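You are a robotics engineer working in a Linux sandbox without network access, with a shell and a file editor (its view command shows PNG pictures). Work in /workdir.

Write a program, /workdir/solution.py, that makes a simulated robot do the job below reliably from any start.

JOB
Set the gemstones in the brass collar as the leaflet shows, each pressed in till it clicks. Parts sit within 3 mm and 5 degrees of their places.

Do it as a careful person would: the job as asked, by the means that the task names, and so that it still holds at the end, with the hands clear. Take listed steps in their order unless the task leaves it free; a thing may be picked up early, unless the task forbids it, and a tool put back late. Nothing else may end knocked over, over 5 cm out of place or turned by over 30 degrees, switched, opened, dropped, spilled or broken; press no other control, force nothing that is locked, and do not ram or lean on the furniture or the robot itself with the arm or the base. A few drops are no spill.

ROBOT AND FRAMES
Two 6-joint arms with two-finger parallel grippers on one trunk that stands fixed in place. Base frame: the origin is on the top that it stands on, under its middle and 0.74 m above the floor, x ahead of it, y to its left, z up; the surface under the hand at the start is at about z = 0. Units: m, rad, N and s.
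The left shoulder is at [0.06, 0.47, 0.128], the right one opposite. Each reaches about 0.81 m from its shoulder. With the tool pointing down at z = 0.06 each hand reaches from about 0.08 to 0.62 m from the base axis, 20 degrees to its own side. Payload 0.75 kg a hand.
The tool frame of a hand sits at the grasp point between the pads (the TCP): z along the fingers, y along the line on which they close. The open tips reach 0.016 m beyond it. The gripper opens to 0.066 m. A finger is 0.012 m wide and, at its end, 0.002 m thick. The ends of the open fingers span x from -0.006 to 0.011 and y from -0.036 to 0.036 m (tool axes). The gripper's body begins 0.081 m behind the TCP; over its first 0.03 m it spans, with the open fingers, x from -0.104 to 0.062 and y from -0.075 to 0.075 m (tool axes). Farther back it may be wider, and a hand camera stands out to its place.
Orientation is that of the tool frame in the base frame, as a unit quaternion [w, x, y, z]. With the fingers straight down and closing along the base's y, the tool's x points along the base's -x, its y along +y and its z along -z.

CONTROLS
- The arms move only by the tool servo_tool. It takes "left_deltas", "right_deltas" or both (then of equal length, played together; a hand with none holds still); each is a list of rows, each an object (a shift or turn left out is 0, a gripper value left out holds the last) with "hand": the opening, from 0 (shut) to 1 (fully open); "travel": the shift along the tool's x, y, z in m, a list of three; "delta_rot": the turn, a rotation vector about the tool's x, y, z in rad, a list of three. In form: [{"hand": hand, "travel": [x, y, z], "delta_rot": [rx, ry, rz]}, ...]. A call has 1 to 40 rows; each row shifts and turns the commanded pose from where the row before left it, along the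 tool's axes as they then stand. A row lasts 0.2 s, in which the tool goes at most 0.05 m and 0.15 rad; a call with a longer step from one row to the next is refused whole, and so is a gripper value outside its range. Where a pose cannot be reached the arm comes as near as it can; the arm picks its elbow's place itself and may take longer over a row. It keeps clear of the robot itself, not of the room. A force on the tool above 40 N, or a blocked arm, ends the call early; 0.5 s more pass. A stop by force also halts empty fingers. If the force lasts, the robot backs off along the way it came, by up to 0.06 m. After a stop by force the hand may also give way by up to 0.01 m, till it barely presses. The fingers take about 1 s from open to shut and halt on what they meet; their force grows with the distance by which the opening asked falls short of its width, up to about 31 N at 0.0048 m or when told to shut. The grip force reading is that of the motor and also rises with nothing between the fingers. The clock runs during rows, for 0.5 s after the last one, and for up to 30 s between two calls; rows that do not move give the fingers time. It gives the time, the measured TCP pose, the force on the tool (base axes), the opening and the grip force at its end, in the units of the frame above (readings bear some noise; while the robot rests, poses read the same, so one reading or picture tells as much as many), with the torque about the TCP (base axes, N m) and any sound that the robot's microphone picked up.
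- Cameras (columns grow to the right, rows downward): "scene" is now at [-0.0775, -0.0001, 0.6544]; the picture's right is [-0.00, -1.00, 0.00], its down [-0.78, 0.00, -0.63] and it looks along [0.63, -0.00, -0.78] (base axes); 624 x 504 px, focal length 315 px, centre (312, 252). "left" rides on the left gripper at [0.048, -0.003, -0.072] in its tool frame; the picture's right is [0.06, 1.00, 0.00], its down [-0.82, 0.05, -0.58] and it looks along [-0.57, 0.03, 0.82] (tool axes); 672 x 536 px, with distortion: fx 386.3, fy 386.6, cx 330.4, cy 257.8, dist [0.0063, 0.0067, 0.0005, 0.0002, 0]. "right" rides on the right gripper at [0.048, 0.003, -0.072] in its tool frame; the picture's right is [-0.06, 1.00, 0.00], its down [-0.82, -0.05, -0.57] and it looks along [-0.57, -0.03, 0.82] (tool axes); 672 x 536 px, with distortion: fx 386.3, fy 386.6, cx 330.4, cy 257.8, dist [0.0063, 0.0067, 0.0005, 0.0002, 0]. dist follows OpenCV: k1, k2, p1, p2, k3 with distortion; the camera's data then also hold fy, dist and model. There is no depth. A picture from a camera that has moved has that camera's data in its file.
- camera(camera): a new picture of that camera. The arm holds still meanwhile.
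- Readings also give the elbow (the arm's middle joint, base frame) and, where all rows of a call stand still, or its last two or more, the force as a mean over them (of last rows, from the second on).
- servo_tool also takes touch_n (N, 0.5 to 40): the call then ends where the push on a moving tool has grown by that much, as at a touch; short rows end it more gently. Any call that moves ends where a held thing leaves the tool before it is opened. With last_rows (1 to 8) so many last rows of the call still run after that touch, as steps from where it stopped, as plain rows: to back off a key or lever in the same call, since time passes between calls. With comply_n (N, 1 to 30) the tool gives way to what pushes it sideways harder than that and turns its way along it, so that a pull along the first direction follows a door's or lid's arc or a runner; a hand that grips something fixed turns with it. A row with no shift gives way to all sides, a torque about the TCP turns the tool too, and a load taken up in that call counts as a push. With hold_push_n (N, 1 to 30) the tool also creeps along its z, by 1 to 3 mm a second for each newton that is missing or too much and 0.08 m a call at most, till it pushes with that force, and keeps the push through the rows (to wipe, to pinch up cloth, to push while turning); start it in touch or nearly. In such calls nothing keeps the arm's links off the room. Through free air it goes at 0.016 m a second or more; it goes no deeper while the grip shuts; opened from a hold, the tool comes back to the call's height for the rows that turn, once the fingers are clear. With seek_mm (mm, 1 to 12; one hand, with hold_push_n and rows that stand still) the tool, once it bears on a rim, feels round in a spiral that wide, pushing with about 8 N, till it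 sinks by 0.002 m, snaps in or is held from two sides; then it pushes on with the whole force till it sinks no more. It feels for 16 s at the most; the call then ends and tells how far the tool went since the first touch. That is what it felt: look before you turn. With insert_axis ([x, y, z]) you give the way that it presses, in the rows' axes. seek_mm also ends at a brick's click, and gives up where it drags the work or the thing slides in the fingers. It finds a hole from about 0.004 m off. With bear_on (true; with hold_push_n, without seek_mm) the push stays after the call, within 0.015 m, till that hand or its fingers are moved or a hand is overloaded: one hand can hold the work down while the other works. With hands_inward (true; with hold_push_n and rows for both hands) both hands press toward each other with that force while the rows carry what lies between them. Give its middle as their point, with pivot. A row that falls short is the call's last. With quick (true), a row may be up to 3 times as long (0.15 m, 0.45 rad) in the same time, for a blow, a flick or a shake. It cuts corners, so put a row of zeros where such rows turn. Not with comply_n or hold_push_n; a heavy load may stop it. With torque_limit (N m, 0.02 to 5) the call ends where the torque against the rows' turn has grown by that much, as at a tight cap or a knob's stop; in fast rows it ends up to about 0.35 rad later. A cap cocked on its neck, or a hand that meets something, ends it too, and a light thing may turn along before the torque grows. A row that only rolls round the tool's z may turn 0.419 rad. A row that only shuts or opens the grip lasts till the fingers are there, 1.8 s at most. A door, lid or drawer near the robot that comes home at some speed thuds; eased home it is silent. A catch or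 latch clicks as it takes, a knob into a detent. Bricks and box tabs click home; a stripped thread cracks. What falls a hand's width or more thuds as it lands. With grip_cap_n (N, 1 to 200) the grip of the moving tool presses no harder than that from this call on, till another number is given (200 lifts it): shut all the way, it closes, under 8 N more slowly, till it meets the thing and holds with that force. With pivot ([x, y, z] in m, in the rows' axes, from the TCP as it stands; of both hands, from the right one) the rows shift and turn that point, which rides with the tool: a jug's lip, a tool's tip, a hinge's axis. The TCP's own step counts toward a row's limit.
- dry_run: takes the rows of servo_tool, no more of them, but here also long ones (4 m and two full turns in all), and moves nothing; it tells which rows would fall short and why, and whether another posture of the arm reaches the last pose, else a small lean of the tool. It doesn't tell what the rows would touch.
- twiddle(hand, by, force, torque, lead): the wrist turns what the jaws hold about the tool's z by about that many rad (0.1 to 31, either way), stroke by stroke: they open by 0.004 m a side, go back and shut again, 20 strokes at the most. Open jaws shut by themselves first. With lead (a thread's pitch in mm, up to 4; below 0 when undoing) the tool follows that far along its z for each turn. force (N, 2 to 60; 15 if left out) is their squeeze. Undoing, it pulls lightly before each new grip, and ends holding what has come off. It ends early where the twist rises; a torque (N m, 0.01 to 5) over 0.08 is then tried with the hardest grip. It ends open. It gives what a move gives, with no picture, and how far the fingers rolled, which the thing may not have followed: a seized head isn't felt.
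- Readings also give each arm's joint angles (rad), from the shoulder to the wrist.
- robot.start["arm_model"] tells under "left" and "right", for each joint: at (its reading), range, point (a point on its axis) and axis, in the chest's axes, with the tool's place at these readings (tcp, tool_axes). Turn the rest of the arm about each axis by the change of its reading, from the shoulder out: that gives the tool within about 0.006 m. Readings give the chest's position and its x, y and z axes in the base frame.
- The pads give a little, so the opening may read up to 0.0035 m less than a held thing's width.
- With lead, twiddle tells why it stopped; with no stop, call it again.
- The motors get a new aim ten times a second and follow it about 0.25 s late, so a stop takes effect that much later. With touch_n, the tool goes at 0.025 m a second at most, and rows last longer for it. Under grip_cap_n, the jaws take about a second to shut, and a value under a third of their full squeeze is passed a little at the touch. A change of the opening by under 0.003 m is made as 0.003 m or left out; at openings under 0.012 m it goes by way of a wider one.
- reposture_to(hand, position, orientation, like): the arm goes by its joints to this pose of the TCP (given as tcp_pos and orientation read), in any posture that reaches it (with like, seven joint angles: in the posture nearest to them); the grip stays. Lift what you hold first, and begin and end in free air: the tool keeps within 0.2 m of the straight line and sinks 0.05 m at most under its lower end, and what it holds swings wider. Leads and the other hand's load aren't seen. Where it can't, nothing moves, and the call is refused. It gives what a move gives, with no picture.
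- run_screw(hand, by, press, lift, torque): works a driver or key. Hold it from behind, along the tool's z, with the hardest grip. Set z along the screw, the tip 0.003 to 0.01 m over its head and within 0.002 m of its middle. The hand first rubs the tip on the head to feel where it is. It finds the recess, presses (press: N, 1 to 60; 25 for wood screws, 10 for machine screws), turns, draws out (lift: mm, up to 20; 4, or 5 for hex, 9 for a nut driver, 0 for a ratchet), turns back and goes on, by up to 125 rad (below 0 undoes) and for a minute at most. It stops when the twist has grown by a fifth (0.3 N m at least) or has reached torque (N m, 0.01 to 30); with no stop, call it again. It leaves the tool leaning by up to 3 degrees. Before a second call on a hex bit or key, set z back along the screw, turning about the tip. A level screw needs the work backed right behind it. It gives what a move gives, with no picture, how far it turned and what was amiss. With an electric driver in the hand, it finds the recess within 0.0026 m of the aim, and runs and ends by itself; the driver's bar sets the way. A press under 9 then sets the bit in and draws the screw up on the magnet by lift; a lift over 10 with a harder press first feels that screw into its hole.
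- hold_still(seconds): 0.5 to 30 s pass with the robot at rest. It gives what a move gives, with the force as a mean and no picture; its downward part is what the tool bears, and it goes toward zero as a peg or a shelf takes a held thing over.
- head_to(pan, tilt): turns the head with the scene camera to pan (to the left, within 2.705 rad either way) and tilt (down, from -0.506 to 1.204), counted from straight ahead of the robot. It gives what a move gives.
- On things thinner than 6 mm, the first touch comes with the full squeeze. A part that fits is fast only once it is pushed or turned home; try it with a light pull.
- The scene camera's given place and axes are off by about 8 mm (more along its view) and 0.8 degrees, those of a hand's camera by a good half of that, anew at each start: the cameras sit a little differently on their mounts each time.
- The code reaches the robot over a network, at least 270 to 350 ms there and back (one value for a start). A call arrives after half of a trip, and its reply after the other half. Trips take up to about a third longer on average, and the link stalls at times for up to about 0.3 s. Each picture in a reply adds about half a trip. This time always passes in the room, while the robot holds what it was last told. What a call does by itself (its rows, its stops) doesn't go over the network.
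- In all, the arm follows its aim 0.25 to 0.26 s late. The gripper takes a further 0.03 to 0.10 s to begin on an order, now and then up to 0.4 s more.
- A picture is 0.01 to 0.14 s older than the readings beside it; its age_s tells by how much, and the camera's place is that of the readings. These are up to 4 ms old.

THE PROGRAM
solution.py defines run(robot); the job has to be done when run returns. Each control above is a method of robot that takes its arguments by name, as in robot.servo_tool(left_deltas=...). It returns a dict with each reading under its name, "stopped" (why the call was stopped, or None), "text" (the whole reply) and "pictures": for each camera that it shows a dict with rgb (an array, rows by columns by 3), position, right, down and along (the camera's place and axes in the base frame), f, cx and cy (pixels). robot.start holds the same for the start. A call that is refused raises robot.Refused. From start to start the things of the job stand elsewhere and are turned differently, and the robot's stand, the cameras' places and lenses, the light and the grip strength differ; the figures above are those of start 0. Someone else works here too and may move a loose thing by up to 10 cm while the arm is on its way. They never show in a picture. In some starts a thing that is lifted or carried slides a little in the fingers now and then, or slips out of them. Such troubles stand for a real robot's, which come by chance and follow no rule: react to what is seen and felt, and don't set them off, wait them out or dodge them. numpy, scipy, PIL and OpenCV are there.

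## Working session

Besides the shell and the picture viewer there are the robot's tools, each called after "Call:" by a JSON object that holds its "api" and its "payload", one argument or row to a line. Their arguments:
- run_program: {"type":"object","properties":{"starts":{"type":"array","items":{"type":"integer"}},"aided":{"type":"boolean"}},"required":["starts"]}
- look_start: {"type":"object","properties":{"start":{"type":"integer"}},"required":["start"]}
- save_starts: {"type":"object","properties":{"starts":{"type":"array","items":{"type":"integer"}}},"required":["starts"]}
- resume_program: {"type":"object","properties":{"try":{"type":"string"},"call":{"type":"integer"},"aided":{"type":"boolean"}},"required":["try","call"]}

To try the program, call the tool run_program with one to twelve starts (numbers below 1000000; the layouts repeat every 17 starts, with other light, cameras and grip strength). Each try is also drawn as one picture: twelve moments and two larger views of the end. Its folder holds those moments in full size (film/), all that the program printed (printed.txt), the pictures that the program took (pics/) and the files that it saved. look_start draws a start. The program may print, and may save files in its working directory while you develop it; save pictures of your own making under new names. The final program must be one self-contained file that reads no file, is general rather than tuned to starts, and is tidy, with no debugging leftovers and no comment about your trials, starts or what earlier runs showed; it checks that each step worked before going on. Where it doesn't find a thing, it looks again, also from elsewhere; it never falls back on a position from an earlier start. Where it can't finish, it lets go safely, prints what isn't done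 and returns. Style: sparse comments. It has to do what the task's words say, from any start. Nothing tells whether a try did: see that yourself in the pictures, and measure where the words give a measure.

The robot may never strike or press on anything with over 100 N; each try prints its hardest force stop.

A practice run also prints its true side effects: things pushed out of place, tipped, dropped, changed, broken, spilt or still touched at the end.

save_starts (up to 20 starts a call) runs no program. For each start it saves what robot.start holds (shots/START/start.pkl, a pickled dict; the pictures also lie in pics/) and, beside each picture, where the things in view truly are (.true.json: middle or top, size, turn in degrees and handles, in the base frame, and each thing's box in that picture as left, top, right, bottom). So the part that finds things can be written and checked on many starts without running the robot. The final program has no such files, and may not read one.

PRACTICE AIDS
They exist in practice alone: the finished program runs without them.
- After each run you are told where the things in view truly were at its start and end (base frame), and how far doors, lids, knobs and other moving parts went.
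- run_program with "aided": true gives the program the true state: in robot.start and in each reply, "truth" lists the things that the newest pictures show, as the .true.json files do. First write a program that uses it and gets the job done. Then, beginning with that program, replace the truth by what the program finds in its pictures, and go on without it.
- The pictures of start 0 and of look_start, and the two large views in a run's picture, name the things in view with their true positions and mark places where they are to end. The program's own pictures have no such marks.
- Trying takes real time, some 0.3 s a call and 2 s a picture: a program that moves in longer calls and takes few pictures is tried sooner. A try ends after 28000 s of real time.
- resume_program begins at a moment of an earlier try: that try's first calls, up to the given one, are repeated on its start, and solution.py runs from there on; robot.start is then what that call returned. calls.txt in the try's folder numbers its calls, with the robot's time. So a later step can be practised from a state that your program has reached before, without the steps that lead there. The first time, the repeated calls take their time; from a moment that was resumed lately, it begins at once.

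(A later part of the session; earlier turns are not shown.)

View /workdir/tmp/a.png

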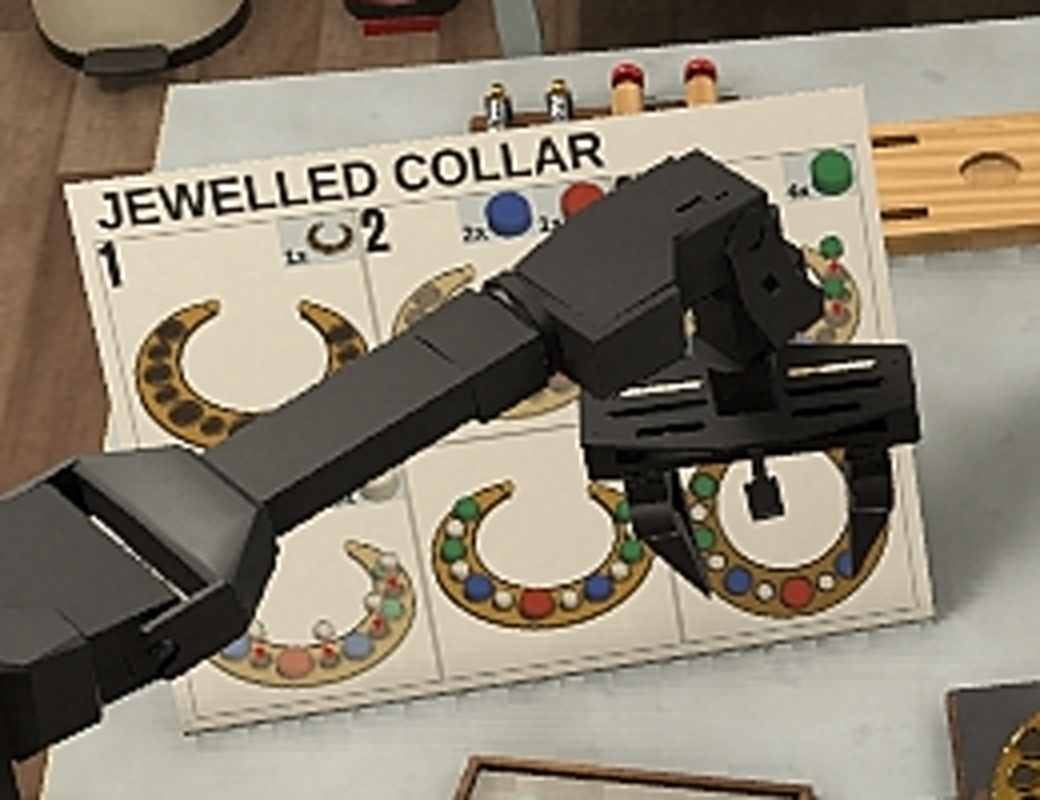

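View /workdir/tmp/b.png

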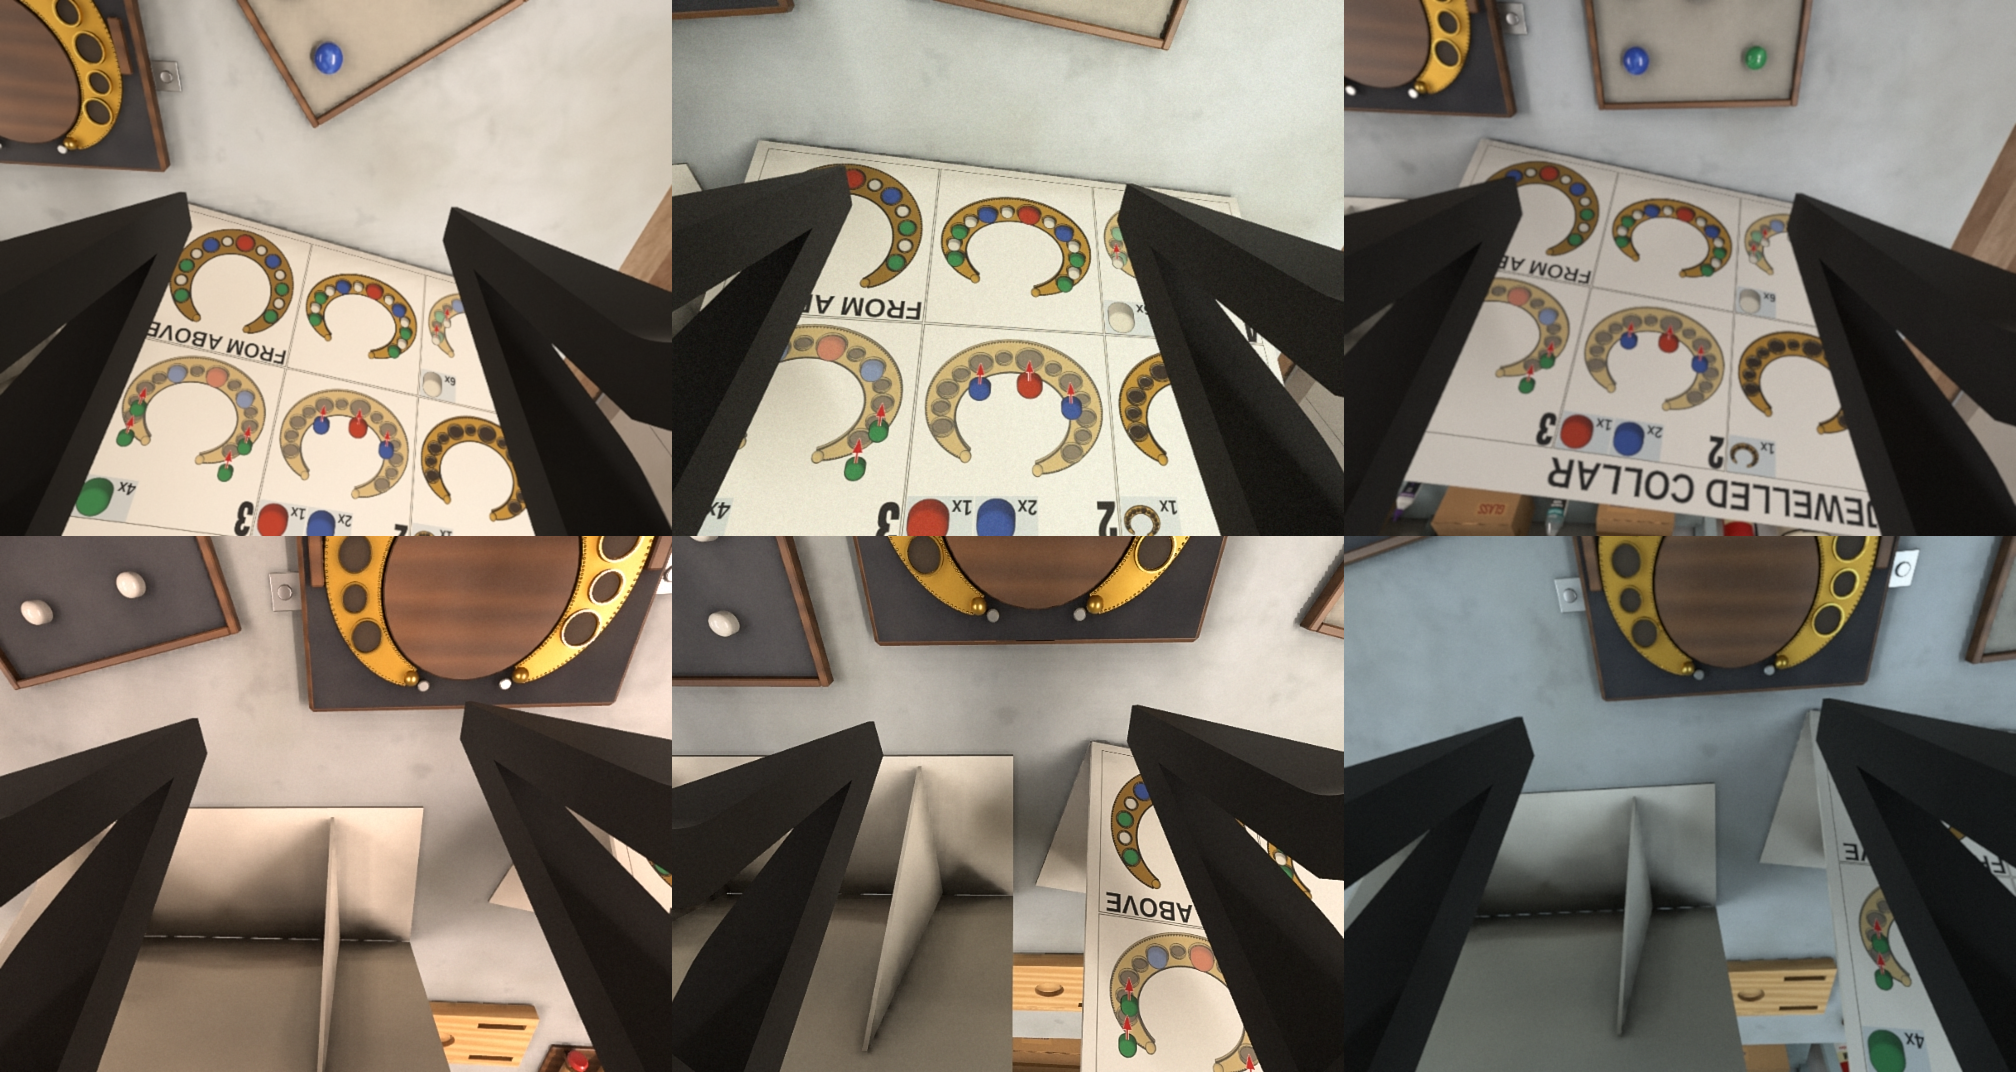

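Call:
{"api": "look_start", "payload": {
  "start": 4
}}

```text
t: 0.0
left_tcp_pos: [0.3166, 0.1596, 0.2252]
left_orientation: [-0.003, 0.001, 1.0, 0.004]
left_force: [-0.4, 0.9, -0.5]
left_moment: [-0.08, 0.02, -0.02]
left_grip_width: 0.066
left_grasp_force: 0.0
left_joint angles: [0.88, 0.154, 0.0, 1.384, 0.0, 1.614, 0.878]
left_elbow: [0.1272, 0.389, 0.415]
right_tcp_pos: [0.3249, -0.1419, 0.2249]
right_orientation: [-0.003, 0.0, 1.0, -0.004]
right_force: [0.3, 0.2, 0.1]
right_moment: [-0.01, 0.02, -0.01]
right_grip_width: 0.066
right_grasp_force: 0.1
right_joint angles: [0.892, 0.225, 0.0, 1.288, 0.0, 1.641, 0.89]
right_elbow: [0.1379, -0.373, 0.407]
chest position: [-0.0, -0.0001, 0.1279]
chest axes: [[1.0, -0.0004, 0.0], [0.0004, 1.0, 0.0], [0.0, 0.0, 1.0]]
pictures: runs/002_start4/pics/000_scene.png, runs/002_start4/pics/000_right.png, runs/002_start4/pics/000_left.png
```

View /workdir/runs/002_start4/pics/000_scene.png

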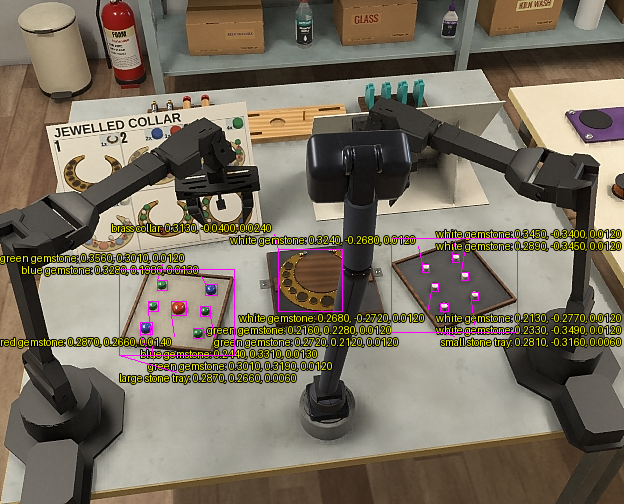

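```bash
cd /workdir; cat > solution.py <<'EOF'
import numpy as np, pickle, time
from scipy.spatial.transform import Rotation as Rot
LOG=[]
def quatR(q): return Rot.from_quat([q[1],q[2],q[3],q[0]]).as_matrix()
DOWN=np.diag([-1.,1,-1])
def Rz(a): return Rot.from_rotvec([0,0,a]).as_matrix()
def Ry(a): return Rot.from_rotvec([0,a,0]).as_matrix()
class Arm:
    def __init__(s,robot,side):
        s.r=robot;s.side=side;s.last=robot.start
        s.p,s.R=s.pose()
    def pose(s): return np.array(s.last[s.side+'_tcp_pos']),quatR(s.last[s.side+'_orientation'])
    def go(s,p,R,hand=None,step=0.03,**kw):
        p=np.array(p,float)
        rv=Rot.from_matrix(s.R.T@R).as_rotvec()
        n=int(max(1,np.ceil(np.linalg.norm(p-s.p)/step),np.ceil(np.linalg.norm(rv)/0.12)))
        rows=[];Rc=s.R
        for i in range(n):
            row={'travel':(Rc.T@(p-s.p)/n).tolist(),'delta_rot':(rv/n).tolist()}
            if hand is not None: row['hand']=hand
            rows.append(row);Rc=Rc@Rot.from_rotvec(rv/n).as_matrix()
        s.last=s.r.servo_tool(**{s.side+'_deltas':rows},**kw)
        s.p,s.R=p,R
        pm,Rm=s.pose()
        print(s.side,'cmd',p,'err',np.round((pm-p)*1000,1),np.round(np.degrees(Rot.from_matrix(Rm@R.T).as_rotvec()),2),s.last['stopped'],list(s.last['pictures']), s.last[s.side+'_force'],s.last['t'])
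        LOG.append(dict(s.last,cmd=(s.side,p,R)))
    def cam(s):
        r=s.r.camera(camera=s.side); LOG.append(dict(r)); print(r['text'])
def run(robot):
    L=Arm(robot,'left');R=Arm(robot,'right')
    try:
        R.go([0.25,-0.3,0.2],DOWN)
        print(R.last['text']); print(R.last.keys())
        R.cam()
        L.go([0.22,-0.04,0.22],DOWN); L.cam()
        L.go([0.22,-0.04,0.22],DOWN)
        L.go([0.22,-0.04,0.22],DOWN)
        L.go([0.22,-0.04,0.12],DOWN); L.cam()
        L.go([0.24,-0.04,0.07],DOWN); L.cam()
        L.go([0.24,-0.04,0.07],DOWN,hand=0); L.go([0.24,-0.04,0.07],DOWN,hand=0); L.cam()
        L.go([0.24,-0.04,0.07],Rz(-1.57)@DOWN,hand=0.5); L.cam()
        L.go([0.24,-0.04,0.07],Rz(1.57)@DOWN,hand=1); L.cam()
        L.go([0.3,-0.04,0.25],Ry(0.4)@DOWN,hand=1); L.cam()
        L.go([0.24,0.26,0.2],DOWN); L.cam()
        L.go([0.24,0.26,0.06],DOWN); L.cam()
        R.go([0.25,-0.3,0.06],DOWN); R.cam()
    finally:
        pickle.dump(LOG,open('log.pkl','wb'))
EOF
```

```text
(no output)
```

Call:
{"api": "run_program", "payload": {
  "starts": [0],
  "aided": true
}}

```text
start 0: the program ran to its end; ended at 40 s after 25 calls; force stops 1, the hardest at 46 N; side effects: none; picture: runs/003_start0/film.png
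truly, at the start (base frame, m): red gemstone middle [0.241, 0.261, 0.014], turned -76.0 degrees; white gemstone middle [0.249, -0.304, 0.012], turned -78.0 degrees; white gemstone middle [0.265, -0.377, 0.012], turned -78.0 degrees; blue gemstone middle [0.311, 0.222, 0.013], turned -76.0 degrees; blue gemstone middle [0.172, 0.297, 0.013], turned -76.0 degrees; white gemstone middle [0.305, -0.303, 0.012], turned -78.0 degrees; white gemstone middle [0.321, -0.376, 0.012], turned -78.0 degrees; green gemstone middle [0.284, 0.326, 0.012], turned -76.0 degrees; green gemstone middle [0.198, 0.194, 0.012], turned -76.0 degrees; white gemstone middle [0.361, -0.302, 0.012], turned -78.0 degrees; white gemstone middle [0.377, -0.375, 0.012], turned -78.0 degrees; green gemstone middle [0.255, 0.207, 0.012], turned -76.0 degrees; green gemstone middle [0.227, 0.315, 0.012], turned -76.0 degrees; brass collar middle [0.313, -0.04, 0.024], turned -90.0 degrees; large stone tray middle [0.241, 0.261, 0.006], turned -76.0 degrees; leaflet middle [0.535, 0.206, 0.133], turned -90.0 degrees
truly, at the end (base frame, m): red gemstone middle [0.241, 0.261, 0.014], turned -76.0 degrees; white gemstone middle [0.249, -0.304, 0.012], turned -78.0 degrees; white gemstone middle [0.265, -0.377, 0.012], turned -78.0 degrees; blue gemstone middle [0.311, 0.222, 0.013], turned -76.0 degrees; blue gemstone middle [0.172, 0.297, 0.013], turned -76.0 degrees; white gemstone middle [0.305, -0.303, 0.012], turned -78.0 degrees; green gemstone middle [0.284, 0.326, 0.012], turned -76.0 degrees; green gemstone middle [0.198, 0.194, 0.012], turned -76.0 degrees; white gemstone middle [0.361, -0.302, 0.012], turned -78.0 degrees; white gemstone middle [0.377, -0.375, 0.012], turned -78.0 degrees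; green gemstone middle [0.255, 0.207, 0.012], turned -76.0 degrees; green gemstone middle [0.227, 0.315, 0.012], turned -76.0 degrees; small stone tray middle [0.315, -0.347, 0.006], turned -78.0 degrees; large stone tray middle [0.241, 0.261, 0.006], turned -76.0 degrees; brass collar middle [0.313, -0.04, 0.024], turned -90.0 degrees; leaflet middle [0.611, -0.265, 0.133], turned 90.0 degrees
, 0.876]
left_elbow: [0.1249, 0.3911, 0.4159]
right_tcp_pos: [0.2497, -0.2971, 0.1995]
right_orientation: [-0.001, -0.002, 1.0, -0.001]
right_force: [6.4, 7.5, 5.1]
right_moment: [-0.2, 0.21, -0.01]
right_grip_width: 0.066
right_grasp_force: 0.1
right_joint angles: [0.74, -0.332, 0.0, 2.009, 0.0, 1.466, 0.735]
right_elbow: [0.03, -0.498, 0.431]
right joints allow a turn about the tool's z of: [2.269, -3.665]
chest position: [0.0001, -0.0001, 0.1279]
chest axes: [[1.0, 0.0, 0.0], [0.0, 1.0, 0.0], [0.0, 0.0, 1.0]]
head pan, tilt: [-0.002, 0.892]
dict_keys(['stopped', 'text', 't', 'left_tcp_pos', 'left_orientation', 'left_force', 'left_moment', 'left_grip_width', 'left_grasp_force', 'left_joint angles', 'left_elbow', 'right_tcp_pos', 'right_orientation', 'right_force', 'right_moment', 'right_grip_width', 'right_grasp_force', 'right_joint angles', 'right_elbow', "right joints allow a turn about the tool's z of", 'chest position', 'chest axes', 'head pan, tilt', 'truth', 'pictures'])
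taken
left cmd [ 0.22 -0.04  0.22] err [4.  6.4 1.6] [ 0.11 -0.34 -0.34] None [] [-2.8, 10.2, -3.5] 5.2
taken
left cmd [ 0.22 -0.04  0.22] err [4.1 5.7 1.8] [-0.11 -0.46  0.11] None [] [-2.3, 8.6, -1.1] 6.8
left cmd [ 0.22 -0.04  0.22] err [4.1 5.6 1.9] [-0.11 -0.46  0.11] None [] [-2.0, 7.2, -1.1] 7.9
left cmd [ 0.22 -0.04  0.12] err [  4.1   5.5 -16.3] [1.83 0.23 0.  ] None [] [9.0, -26.5, 2.5] 9.8
taken
left cmd [ 0.24 -0.04  0.07] err [2.3 4.8 7.7] [-0.57 -0.57  0.23] None [] [1.2, -5.1, 5.9] 11.7
taken
left cmd [ 0.24 -0.04  0.07] err [2.9 5.5 5.1] [-0.57 -0.46  0.11] None [] [1.5, -5.5, 5.5] 14.1
left cmd [ 0.24 -0.04  0.07] err [3.5 5.8 4. ] [-0.46 -0.57  0.  ] None [] [2.7, -6.9, 5.9] 15.2
taken
left cmd [ 0.24 -0.04  0.07] err [3.6 6.6 1.3] [-0.16 -0.49  0.36] None [] [2.1, -5.8, 2.4] 19.5
taken
left cmd [ 0.24 -0.04  0.07] err [4.  6.8 0.7] [-0.08 -0.41 -0.6 ] None [] [-1.1, 6.9, 0.0] 26.4
taken
left cmd [ 0.3  -0.04  0.25] err [-22.2   6.8 -71.8] [ 7.23 -7.98 36.27] None [] [-7.5, 10.7, -2.5] 29.7
taken
left cmd [0.24 0.26 0.2 ] err [-180.5  -81.1  -63.5] [ 7.46 -8.16 35.92] None [] [0.4, -13.2, 1.2] 33.6
taken
left cmd [0.24 0.26 0.06] err [-170.8  -61.5  -40.4] [ 5.6  -7.7  36.53] stopped in row 5 (left hand): the force on the tool passed its limit at 46 N (the readings are from after the stop); the commanded pose is now the measured one [] [0.4, 5.2, 2.3] 36.3
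taken
right cmd [ 0.25 -0.3   0.06] err [0.5 2.1 2.9] [ 0.34 -0.46  0.11] None [] [2.1, 0.8, 5.0] 38.8
taken
```

```bash
cd /workdir; ls runs/003_start0 runs/003_start0/pics; cat runs/003_start0/calls.txt | cut -c1-250; python3 -c "
import pickle
L=pickle.load(open('runs/003_start0/log.pkl','rb'))
for l in L:
    if 'cmd' in l: print(l['cmd'][1], l['left_joint angles'], l.get('left joints allow a turn about the tool\'s z of'), [x for x in l['text'].split('\n') if ':' not in x or 'row' in x])
print(L[1])
"
```

```text
runs/003_start0:
calls.txt
film
film.png
log.pkl
pics
printed.txt
solution.py

runs/003_start0/pics:
000_left.json
000_left.png
000_right.json
000_right.png
000_scene.json
000_scene.png
002_right.json
002_right.png
005_left.json
005_left.png
009_left.json
009_left.png
012_left.json
012_left.png
015_left.json
015_left.png
018_left.json
018_left.png
021_left.json
021_left.png
023_left.json
023_left.png
026_left.json
026_left.png
028_left.json
028_left.png
031_right.json
031_right.png
1 2.1 s servo_tool
2 2.5 s camera
3 5.2 s servo_tool
4 5.6 s camera
5 6.8 s servo_tool
6 7.9 s servo_tool
7 9.8 s servo_tool
8 10.2 s camera
9 11.7 s servo_tool
10 12.1 s camera
11 14.1 s servo_tool
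12 15.2 s servo_tool
13 15.6 s camera
14 19.5 s servo_tool
15 19.8 s camera
16 26.4 s servo_tool
17 26.8 s camera
18 29.7 s servo_tool
19 30.1 s camera
20 33.6 s servo_tool
21 34.0 s camera
22 36.3 s servo_tool
23 36.7 s camera
24 38.8 s servo_tool
25 39.2 s camera
[ 0.25 -0.3   0.2 ] [0.878, 0.145, 0.0, 1.396, 0.003, 1.613, 0.876] None []
[ 0.22 -0.04  0.22] [1.257, 0.836, 0.0, 0.262, -0.003, 2.044, 1.25] [4.189, -1.745] ['left hand out of reach, approached as far as the arm can: row 8 (row 8: the arm is stretched; short by 0.008 m and 0.0 rad)']
[ 0.22 -0.04  0.22] [1.258, 0.843, 0.0, 0.246, -0.005, 2.049, 1.257] [4.189, -1.745] []
[ 0.22 -0.04  0.22] [1.258, 0.845, 0.0, 0.246, -0.005, 2.049, 1.257] [4.189, -1.745] []
[ 0.22 -0.04  0.12] [1.258, 0.691, 0.0, 0.939, -0.005, 1.543, 1.257] [4.189, -1.745] []
[ 0.24 -0.04  0.07] [1.227, 0.693, 0.0, 1.023, -0.005, 1.414, 1.23] [4.189, -1.745] []
[ 0.24 -0.04  0.07] [1.225, 0.695, 0.0, 1.028, -0.003, 1.407, 1.225] [4.189, -1.745] []
[ 0.24 -0.04  0.07] [1.223, 0.695, 0.0, 1.031, -0.007, 1.405, 1.225] [4.189, -1.745] []
[ 0.24 -0.04  0.07] [1.223, 0.7, 0.0, 1.031, -0.009, 1.405, -0.339] [2.618, -3.316] []
[ 0.24 -0.04  0.07] [1.222, 0.702, 0.0, 1.031, -0.005, 1.405, 2.784] [5.76, -0.175] []
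[ 0.3  -0.04  0.25] [1.075, 0.925, 0.0, 0.267, 0.262, 1.977, 1.824] [4.887, -1.222] ['left hand out of reach, approached as far as the arm can: row 9 (row 9: the arm is stretched; short by 0.01 m and 0.087 rad)']
[0.24 0.26 0.2 ] [1.63, -0.061, 0.0, 1.967, -0.084, 1.407, 2.279] [5.236, -0.698] []
[0.24 0.26 0.06] [1.602, 0.07, 0.0, 2.26, -0.108, 0.951, 2.311] [5.236, -0.698] ['stopped in row 5 (left hand): the force on the tool passed its limit at 46 N (the readings are from after the stop); the commanded pose is now the measured one']
[ 0.25 -0.3   0.06] [1.602, 0.07, 0.0, 2.258, -0.11, 0.953, 2.307] None []
{'stopped': None, 'text': 'taken', 'taken': '', 'truth': [{'name': 'red gemstone', 'centre': [0.241, 0.261, 0.014], 'size': [0.028, 0.028, 0.017], 'yaw': -76.0, 'tilt': 0, 'foot_top_z': [0.005, 0.022]}, {'name': 'white gemstone', 'centre': [0.249, -0.304, 0.012], 'size': [0.015, 0.015, 0.013], 'yaw': -78.0, 'tilt': 0, 'foot_top_z': [0.005, 0.018]}, {'name': 'white gemstone', 'centre': [0.265, -0.377, 0.012], 'size': [0.015, 0.015, 0.013], 'yaw': -78.0, 'tilt': 0, 'foot_top_z': [0.005, 0.018]}, {'name': 'blue gemstone', 'centre': [0.311, 0.222, 0.013], 'size': [0.023, 0.023, 0.016], 'yaw': -76.0, 'tilt': 0, 'foot_top_z': [0.005, 0.021]}, {'name': 'blue gemstone', 'centre': [0.172, 0.297, 0.013], 'size': [0.023, 0.023, 0.016], 'yaw': -76.0, 'tilt': 0, 'foot_top_z': [0.005, 0.021]}, {'name': 'white gemstone', 'centre': [0.305, -0.303, 0.012], 'size': [0.015, 0.015, 0.013], 'yaw': -78.0, 'tilt': 0, 'foot_top_z': [0.005, 0.018]}, {'name': 'white gemstone', 'centre': [0.321, -0.376, 0.012], 'size': [0.015, 0.015, 0.013], 'yaw': -78.0, 'tilt': 0, 'foot_top_z': [0.005, 0.018]}, {'name': 'green gemstone', 'centre': [0.284, 0.326, 0.012], 'size': [0.019, 0.019, 0.014], 'yaw':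 -76.0, 'tilt': 0, 'foot_top_z': [0.005, 0.02]}, {'name': 'green gemstone', 'centre': [0.198, 0.194, 0.012], 'size': [0.019, 0.019, 0.014], 'yaw': -76.0, 'tilt': 0, 'foot_top_z': [0.005, 0.02]}, {'name': 'white gemstone', 'centre': [0.361, -0.302, 0.012], 'size': [0.015, 0.015, 0.013], 'yaw': -78.0, 'tilt': 0, 'foot_top_z': [0.005, 0.018]}, {'name': 'white gemstone', 'centre': [0.377, -0.375, 0.012], 'size': [0.015, 0.015, 0.013], 'yaw': -78.0, 'tilt': 0, 'foot_top_z': [0.005, 0.018]}, {'name': 'green gemstone', 'centre': [0.255, 0.207, 0.012], 'size': [0.019, 0.019, 0.014], 'yaw': -76.0, 'tilt': 0, 'foot_top_z': [0.005, 0.02]}, {'name': 'green gemstone', 'centre': [0.227, 0.315, 0.012], 'size': [0.019, 0.019, 0.014], 'yaw': -76.0, 'tilt': 0, 'foot_top_z': [0.005, 0.02]}, {'name': 'small stone tray', 'centre': [0.315, -0.347, 0.006], 'size': [0.19, 0.2, 0.012], 'yaw': -78.0, 'tilt': 0, 'foot_top_z': [0.0, 0.012]}, {'name': 'large stone tray', 'centre': [0.241, 0.261, 0.006], 'size': [0.19, 0.2, 0.012], 'yaw': -76.0, 'tilt': 0, 'foot_top_z': [0.0, 0.012]}, {'name': 'leaflet', 'centre': [0.535, 0.206, 0.133], 'size': [0.42, 0.193, 0.265], 'yaw': -90.0, 'tilt': 0, 'foot_top_z': [0.0, 0.265]}], 'pictures': {'right': {'position': array([ 0.2017, -0.2955,  0.2698]), 'right': array([ 0.0552,  0.9985, -0.0011]), 'down': array([ 0.8174, -0.0445,  0.5744]), 'along': array([ 0.5735, -0.0327, -0.8186]), 'f': 386.3, 'cx': 330.4, 'cy': 257.8, 'fy': 386.6, 'dist': array([0.0063, 0.0067, 0.0005, 0.0002, 0.    ]), 'model': 'radial', 'age_s': 0.032, 'rgb': array([[[181, 190, 176],
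        [182, 189, 177],
        [180, 188, 174],
        ...,
        [ 86,  63,  46],
        [ 89,  66,  49],
        [ 89,  67,  49]],

       [[182, 190, 177],
        [182, 190, 177],
        [181, 188, 176],
        ...,
        [ 97,  77,  62],
        [ 99,  79,  63],
        [103,  84,  68]],

       [[184, 191, 179],
        [183, 190, 179],
        [184, 189, 177],
        ...,
        [115, 100,  85],
        [117, 102,  86],
        [119, 105,  92]],

       ...,

       [[ 28,  24,  22],
        [ 30,  27,  24],
        [ 28,  27,  23],
        ...,
        [ 19,  19,  17],
        [ 20,  21,  18],
        [ 21,  23,  19]],

       [[ 26,  24,  22],
        [ 27,  25,  22],
        [ 26,  25,  22],
        ...,
        [ 17,  18,  17],
        [ 21,  22,  19],
        [ 22,  22,  19]],

       [[ 24,  22,  18],
        [ 26,  25,  21],
        [ 25,  25,  21],
        ...,
        [ 18,  18,  17],
        [ 22,  22,  19],
        [ 19,  23,  19]]], shape=(536, 672, 3), dtype=uint8)}}}
```

View /workdir/runs/003_start0/film.png

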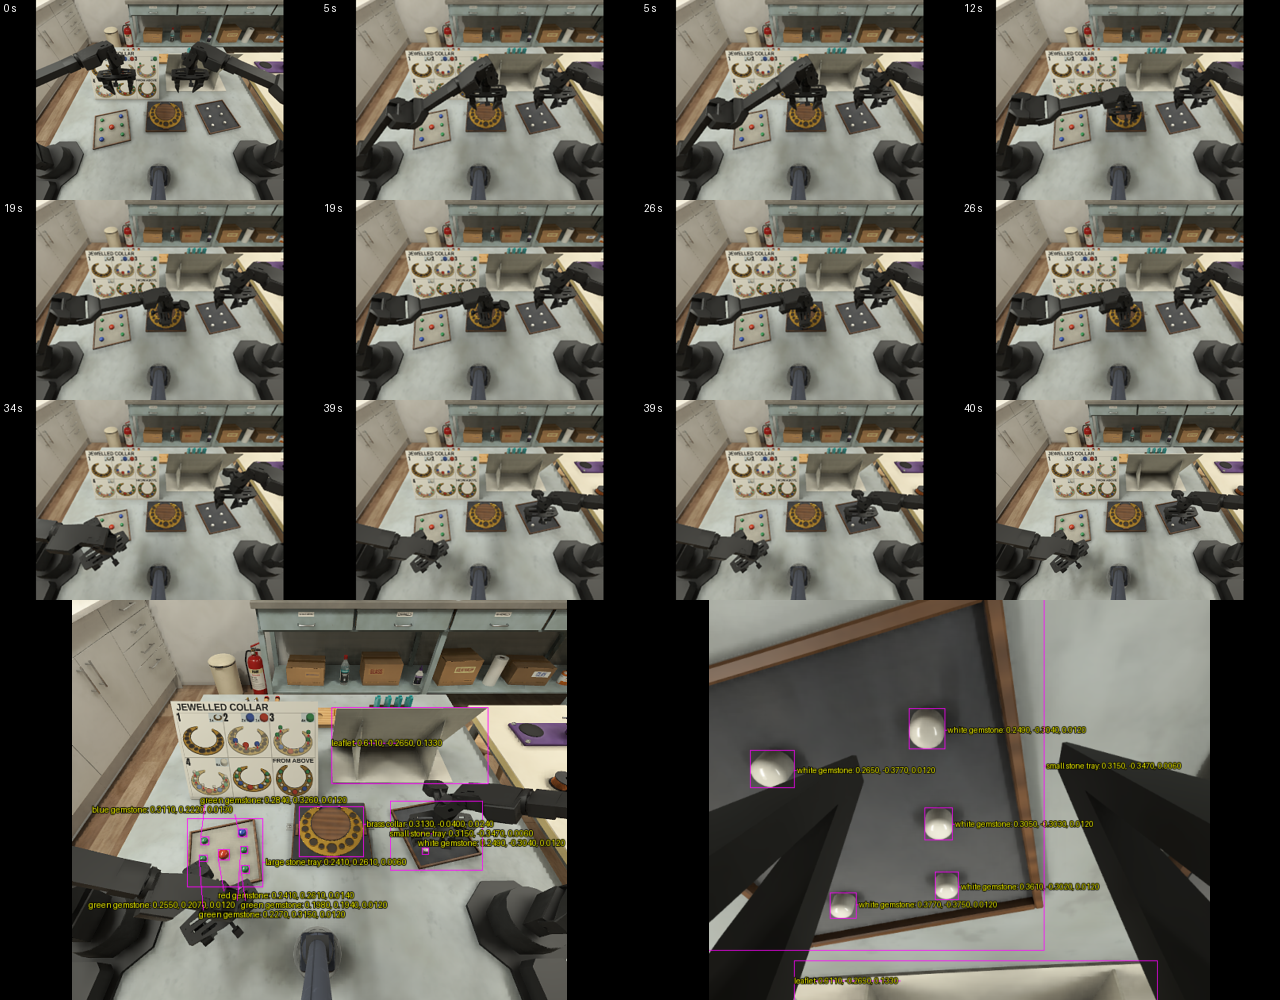

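```bash
cd /workdir; cat > mont.py <<'EOF'
import sys,cv2,numpy as np,os
out=sys.argv[1];cols=int(sys.argv[2]);sc=float(sys.argv[3]);fs=sys.argv[4:]
ims=[]
for f in fs:
    im=cv2.imread(f)
    if im.shape[:2]!=(536,672) and len(fs)>1:
        c=np.zeros((536,672,3),np.uint8);h,w=min(536,im.shape[0]),min(672,im.shape[1]);c[:h,:w]=im[:h,:w];im=c
    im=cv2.resize(im,None,fx=sc,fy=sc,interpolation=cv2.INTER_AREA if sc<1 else cv2.INTER_CUBIC)
    cv2.putText(im,os.path.basename(f),(5,im.shape[0]-8),0,0.6,(0,255,255),2);ims.append(im)
while len(ims)%cols: ims.append(ims[0]*0)
cv2.imwrite(out,np.vstack([np.hstack(ims[i:i+cols]) for i in range(0,len(ims),cols)]))
EOF
cd runs/003_start0/pics; python3 ../../../mont.py /workdir/tmp/a.png 3 1 005_left.png 009_left.png 012_left.png 015_left.png 018_left.png 021_left.png
```

```text
(no output)
```

View /workdir/tmp/a.png

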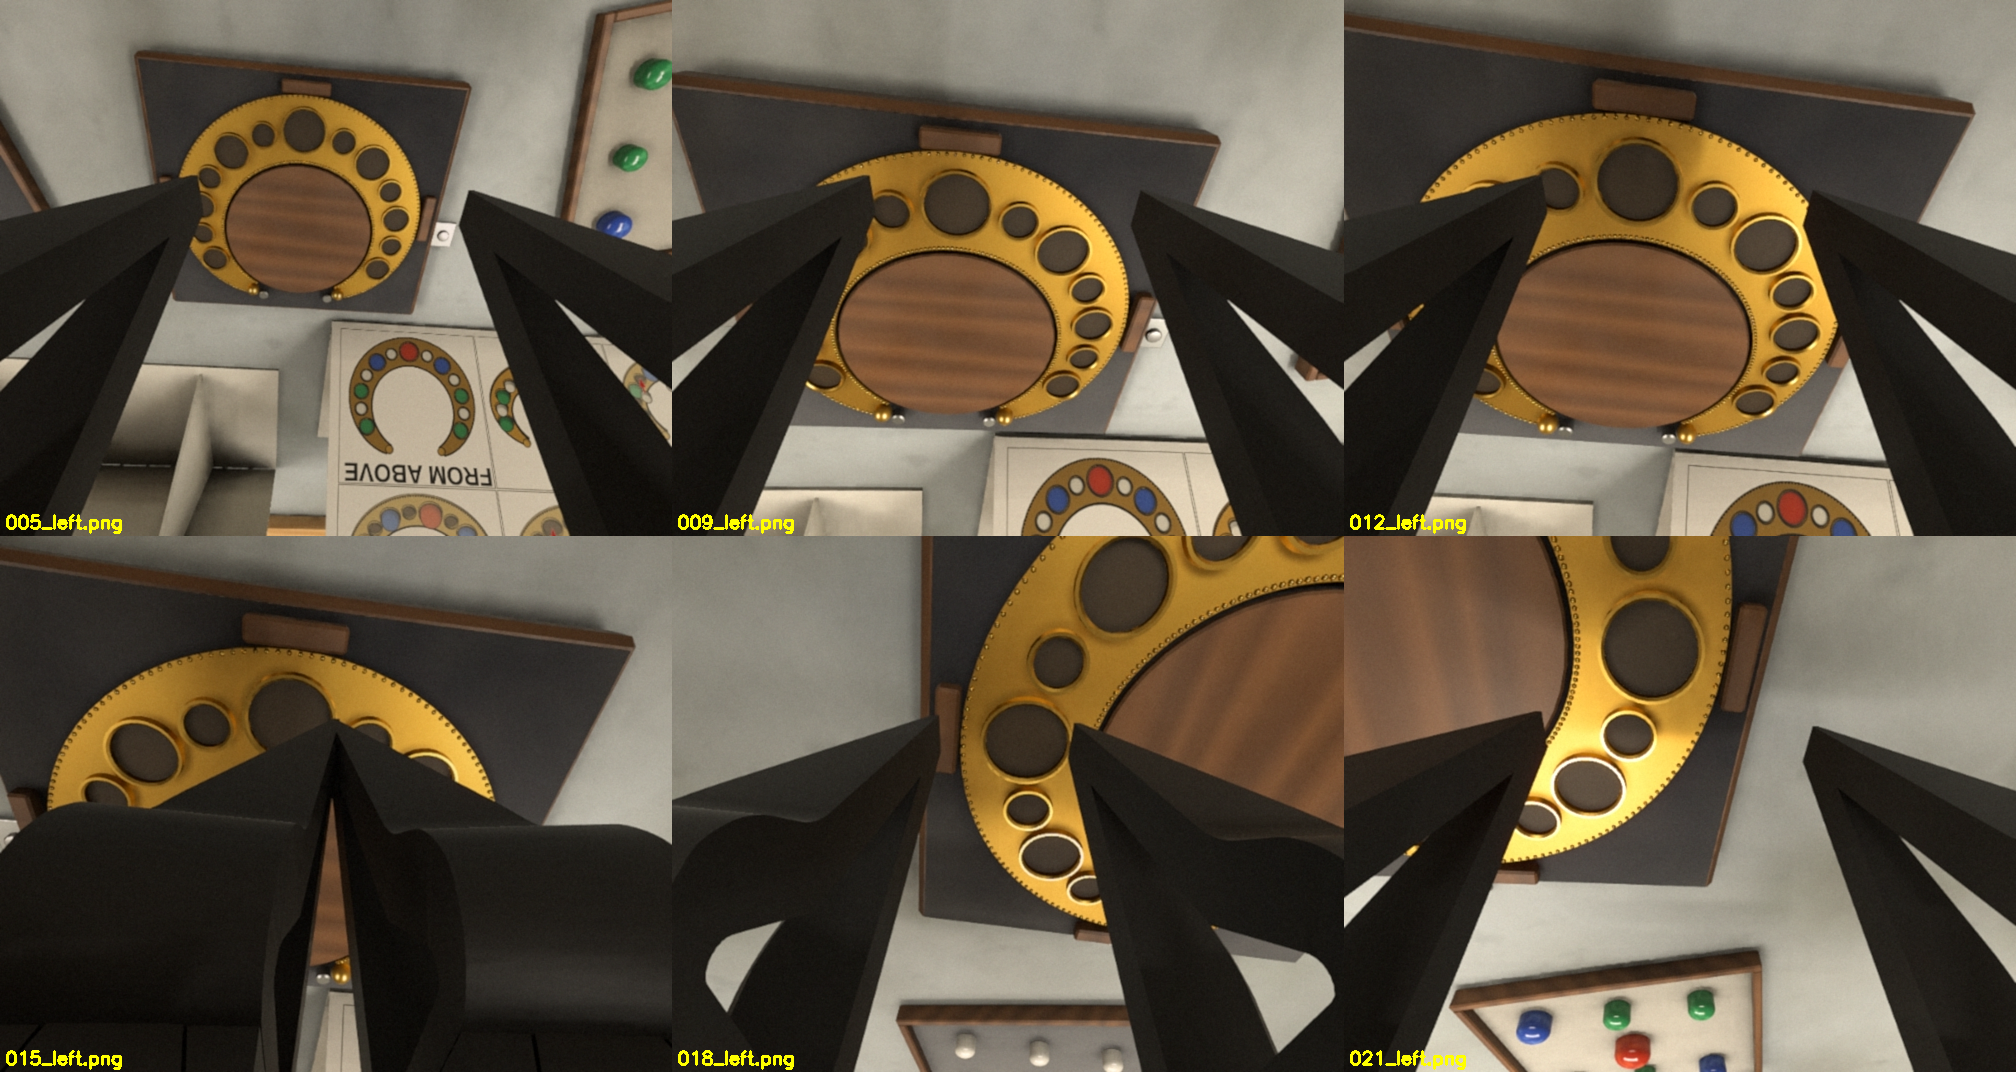

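```bash
cd /workdir; cat > crop.py <<'EOF'
import sys,cv2
f,x0,y0,x1,y1,s=sys.argv[1],*map(int,sys.argv[2:7])
im=cv2.imread(f)[y0:y1,x0:x1]
cv2.imwrite(sys.argv[7] if len(sys.argv)>7 else '/workdir/tmp/a.png',cv2.resize(im,None,fx=s,fy=s,interpolation=cv2.INTER_CUBIC))
EOF
python3 crop.py runs/003_start0/pics/012_left.png 200 60 520 460 3 tmp/a.png; python3 crop.py runs/003_start0/pics/031_right.png 30 100 480 460 3 tmp/b.png
```

```text
(no output)
```

View /workdir/tmp/a.png

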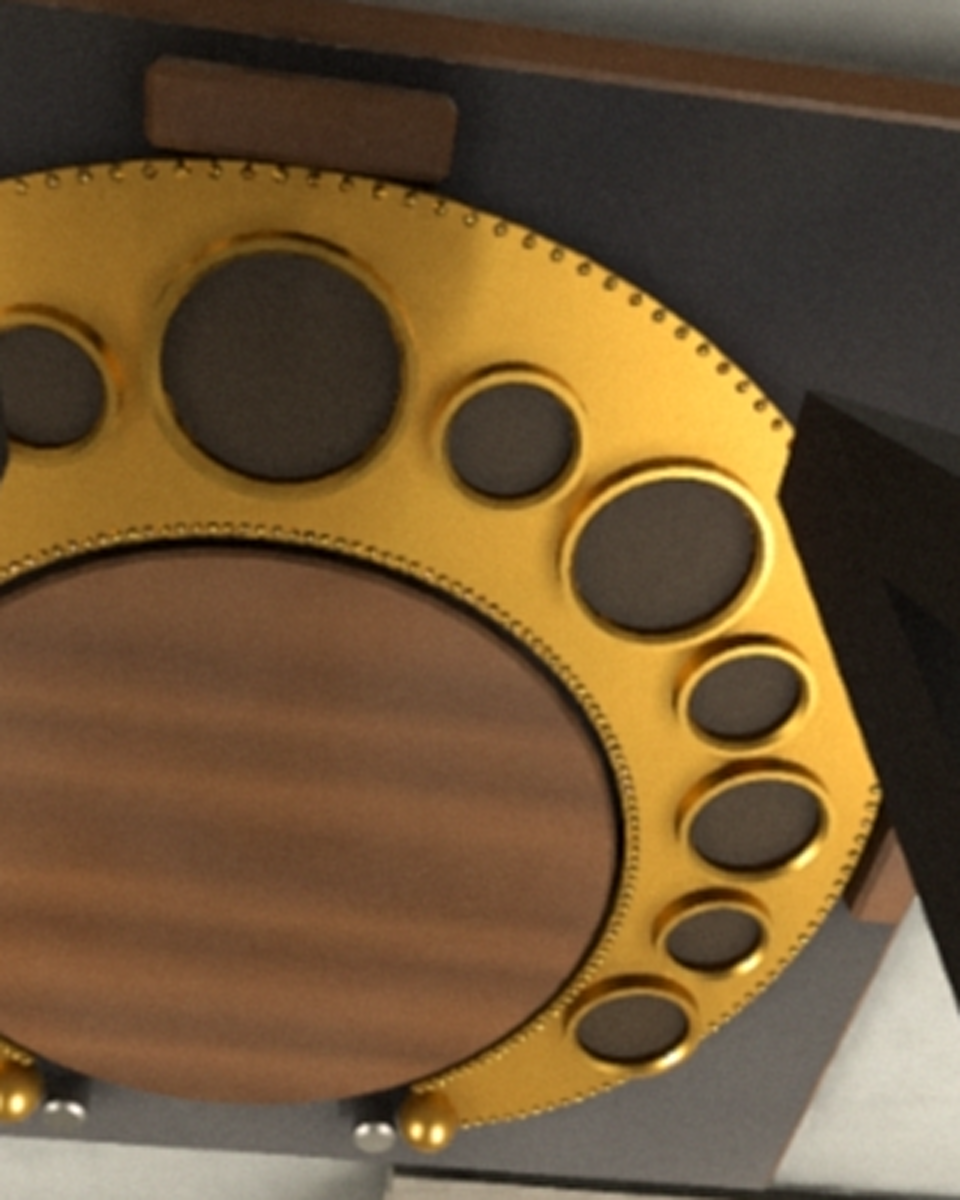

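View /workdir/tmp/b.png

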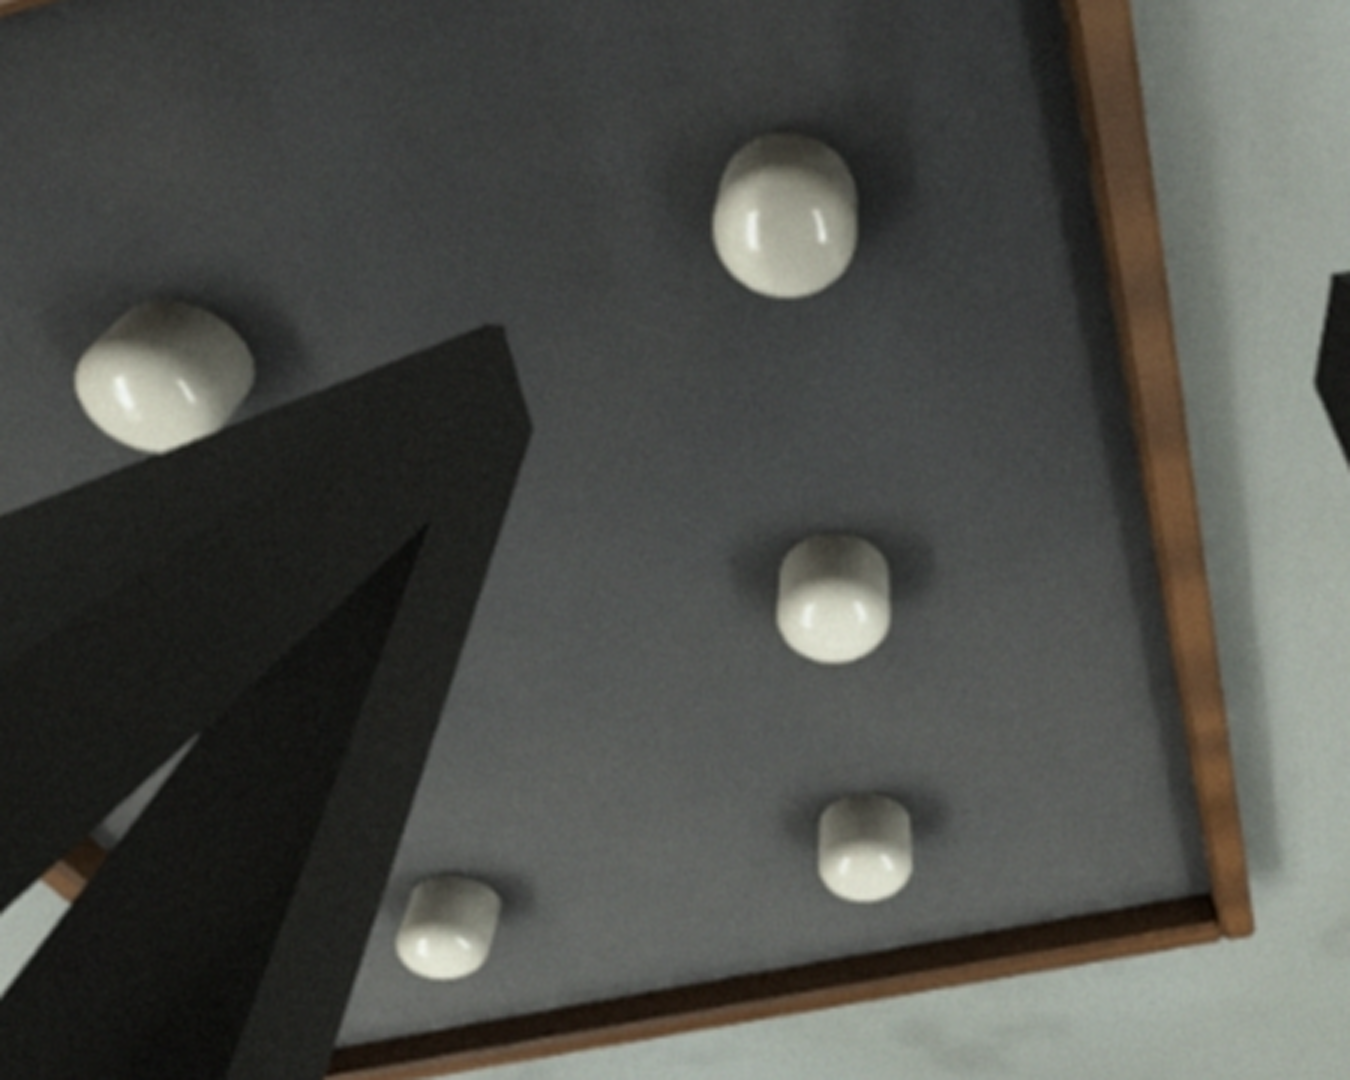

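```bash
cd /workdir; cat > ex_head.py <<'EOF'
import numpy as np, pickle, time
from scipy.spatial.transform import Rotation as Rot
LOG=[]
def quatR(q): return Rot.from_quat([q[1],q[2],q[3],q[0]]).as_matrix()
DOWN=np.diag([-1.,1,-1])
def Rz(a): return Rot.from_rotvec([0,0,a]).as_matrix()
def Ry(a): return Rot.from_rotvec([0,a,0]).as_matrix()
def Rx(a): return Rot.from_rotvec([a,0,0]).as_matrix()
class Arm:
    def __init__(s,robot,side):
        s.r=robot;s.side=side;s.last=robot.start
        s.p,s.R=s.pose()
    def pose(s): return np.array(s.last[s.side+'_tcp_pos']),quatR(s.last[s.side+'_orientation'])
    def go(s,p,R=None,hand=None,step=0.03,pad=0,**kw):
        p=np.array(p,float)
        if R is None: R=s.R
        rv=Rot.from_matrix(s.R.T@R).as_rotvec()
        n=int(max(1,np.ceil(np.linalg.norm(p-s.p)/step),np.ceil(np.linalg.norm(rv)/0.12)))
        rows=[];Rc=s.R
        for i in range(n):
            row={'travel':(Rc.T@(p-s.p)/n).tolist(),'delta_rot':(rv/n).tolist()}
            if hand is not None: row['hand']=hand
            rows.append(row);Rc=Rc@Rot.from_rotvec(rv/n).as_matrix()
        rows+=[{'travel':[0,0,0]}]*pad
        s.last=s.r.servo_tool(**{s.side+'_deltas':rows},**kw)
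        s.p,s.R=p,R
        pm,Rm=s.pose()
        extra=[x for x in s.last['text'].split('\n') if not x.startswith(('t:','left_','right_','chest','head','left joints','right joints'))]
        print(s.side,'cmd',np.round(p*1000,1),'err',np.round((pm-p)*1000,1),np.round(np.degrees(Rot.from_matrix(Rm@R.T).as_rotvec()),2),s.last[s.side+'_force'],s.last[s.side+'_grip_width'],s.last['t'],extra or '')
        LOG.append(dict(s.last,cmd=(s.side,p,R)))
        if s.last['stopped'] or 'out of reach' in s.last['text']: s.p,s.R=pm,Rm
    def cam(s):
        r=s.r.camera(camera=s.side); LOG.append(dict(r)); return r
EOF
cat ex_head.py > solution.py; cat >> solution.py <<'EOF'
def run(robot):
    L=Arm(robot,'left');R=Arm(robot,'right')
    LOG.append(dict(robot.start))
    try:
        R.go([0.25,-0.35,0.2],DOWN)
        for A,sg in ((L,1),(R,-1)):
            A.go([0.2,0.01+sg*0.05,0.2],DOWN,pad=3);A.cam()
            A.go([0.16,0.01,0.16],DOWN,pad=3);A.cam()
            A.go([0.16,0.01+sg*0.03,0.1],DOWN,pad=3);A.cam()
            A.go([0.22,0.01+sg*0.05,0.1],DOWN,pad=3);A.cam()
            A.go([0.26,0.01+sg*0.07,0.07],DOWN,pad=3);A.cam()
            A.go([0.3,0.01+sg*0.07,0.07],Rz(-sg*0.5)@DOWN,pad=3);A.cam()
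            A.go([0.26,0.01+sg*0.07,0.1],Rz(-sg*1.5)@DOWN,pad=3);A.cam()
            A.go([0.26,0.01+sg*0.12,0.14],Rz(-sg*1.5)@DOWN,pad=3);A.cam()
            A.go([0.2,0.01+sg*0.03,0.06],Rz(-sg*1.2)@DOWN,pad=3);A.cam()
            A.go([0.21,0.01+sg*0.05,0.06],Rz(sg*0.9)@DOWN,pad=3);A.cam()
            p=np.array([0.23,0.01+sg*0.06,0.06])
            A.go(p,DOWN,pad=3);A.cam()
            for ax in range(3):
                for k,d in enumerate([2,2,2,2,2,2,-2,-2,-2,-2,-2,-2,-2,-2,2,2]):
                    p[ax]+=d*0.001
                    A.go(p,pad=1)
                    if sg==1 and k%2: A.cam()
            for k in range(6): A.go(p,pad=5)
            A.go([0.25,sg*0.35,0.2],DOWN)
    finally:
        pickle.dump(LOG,open('log.pkl','wb'))
EOF
```

```text
(no output)
```

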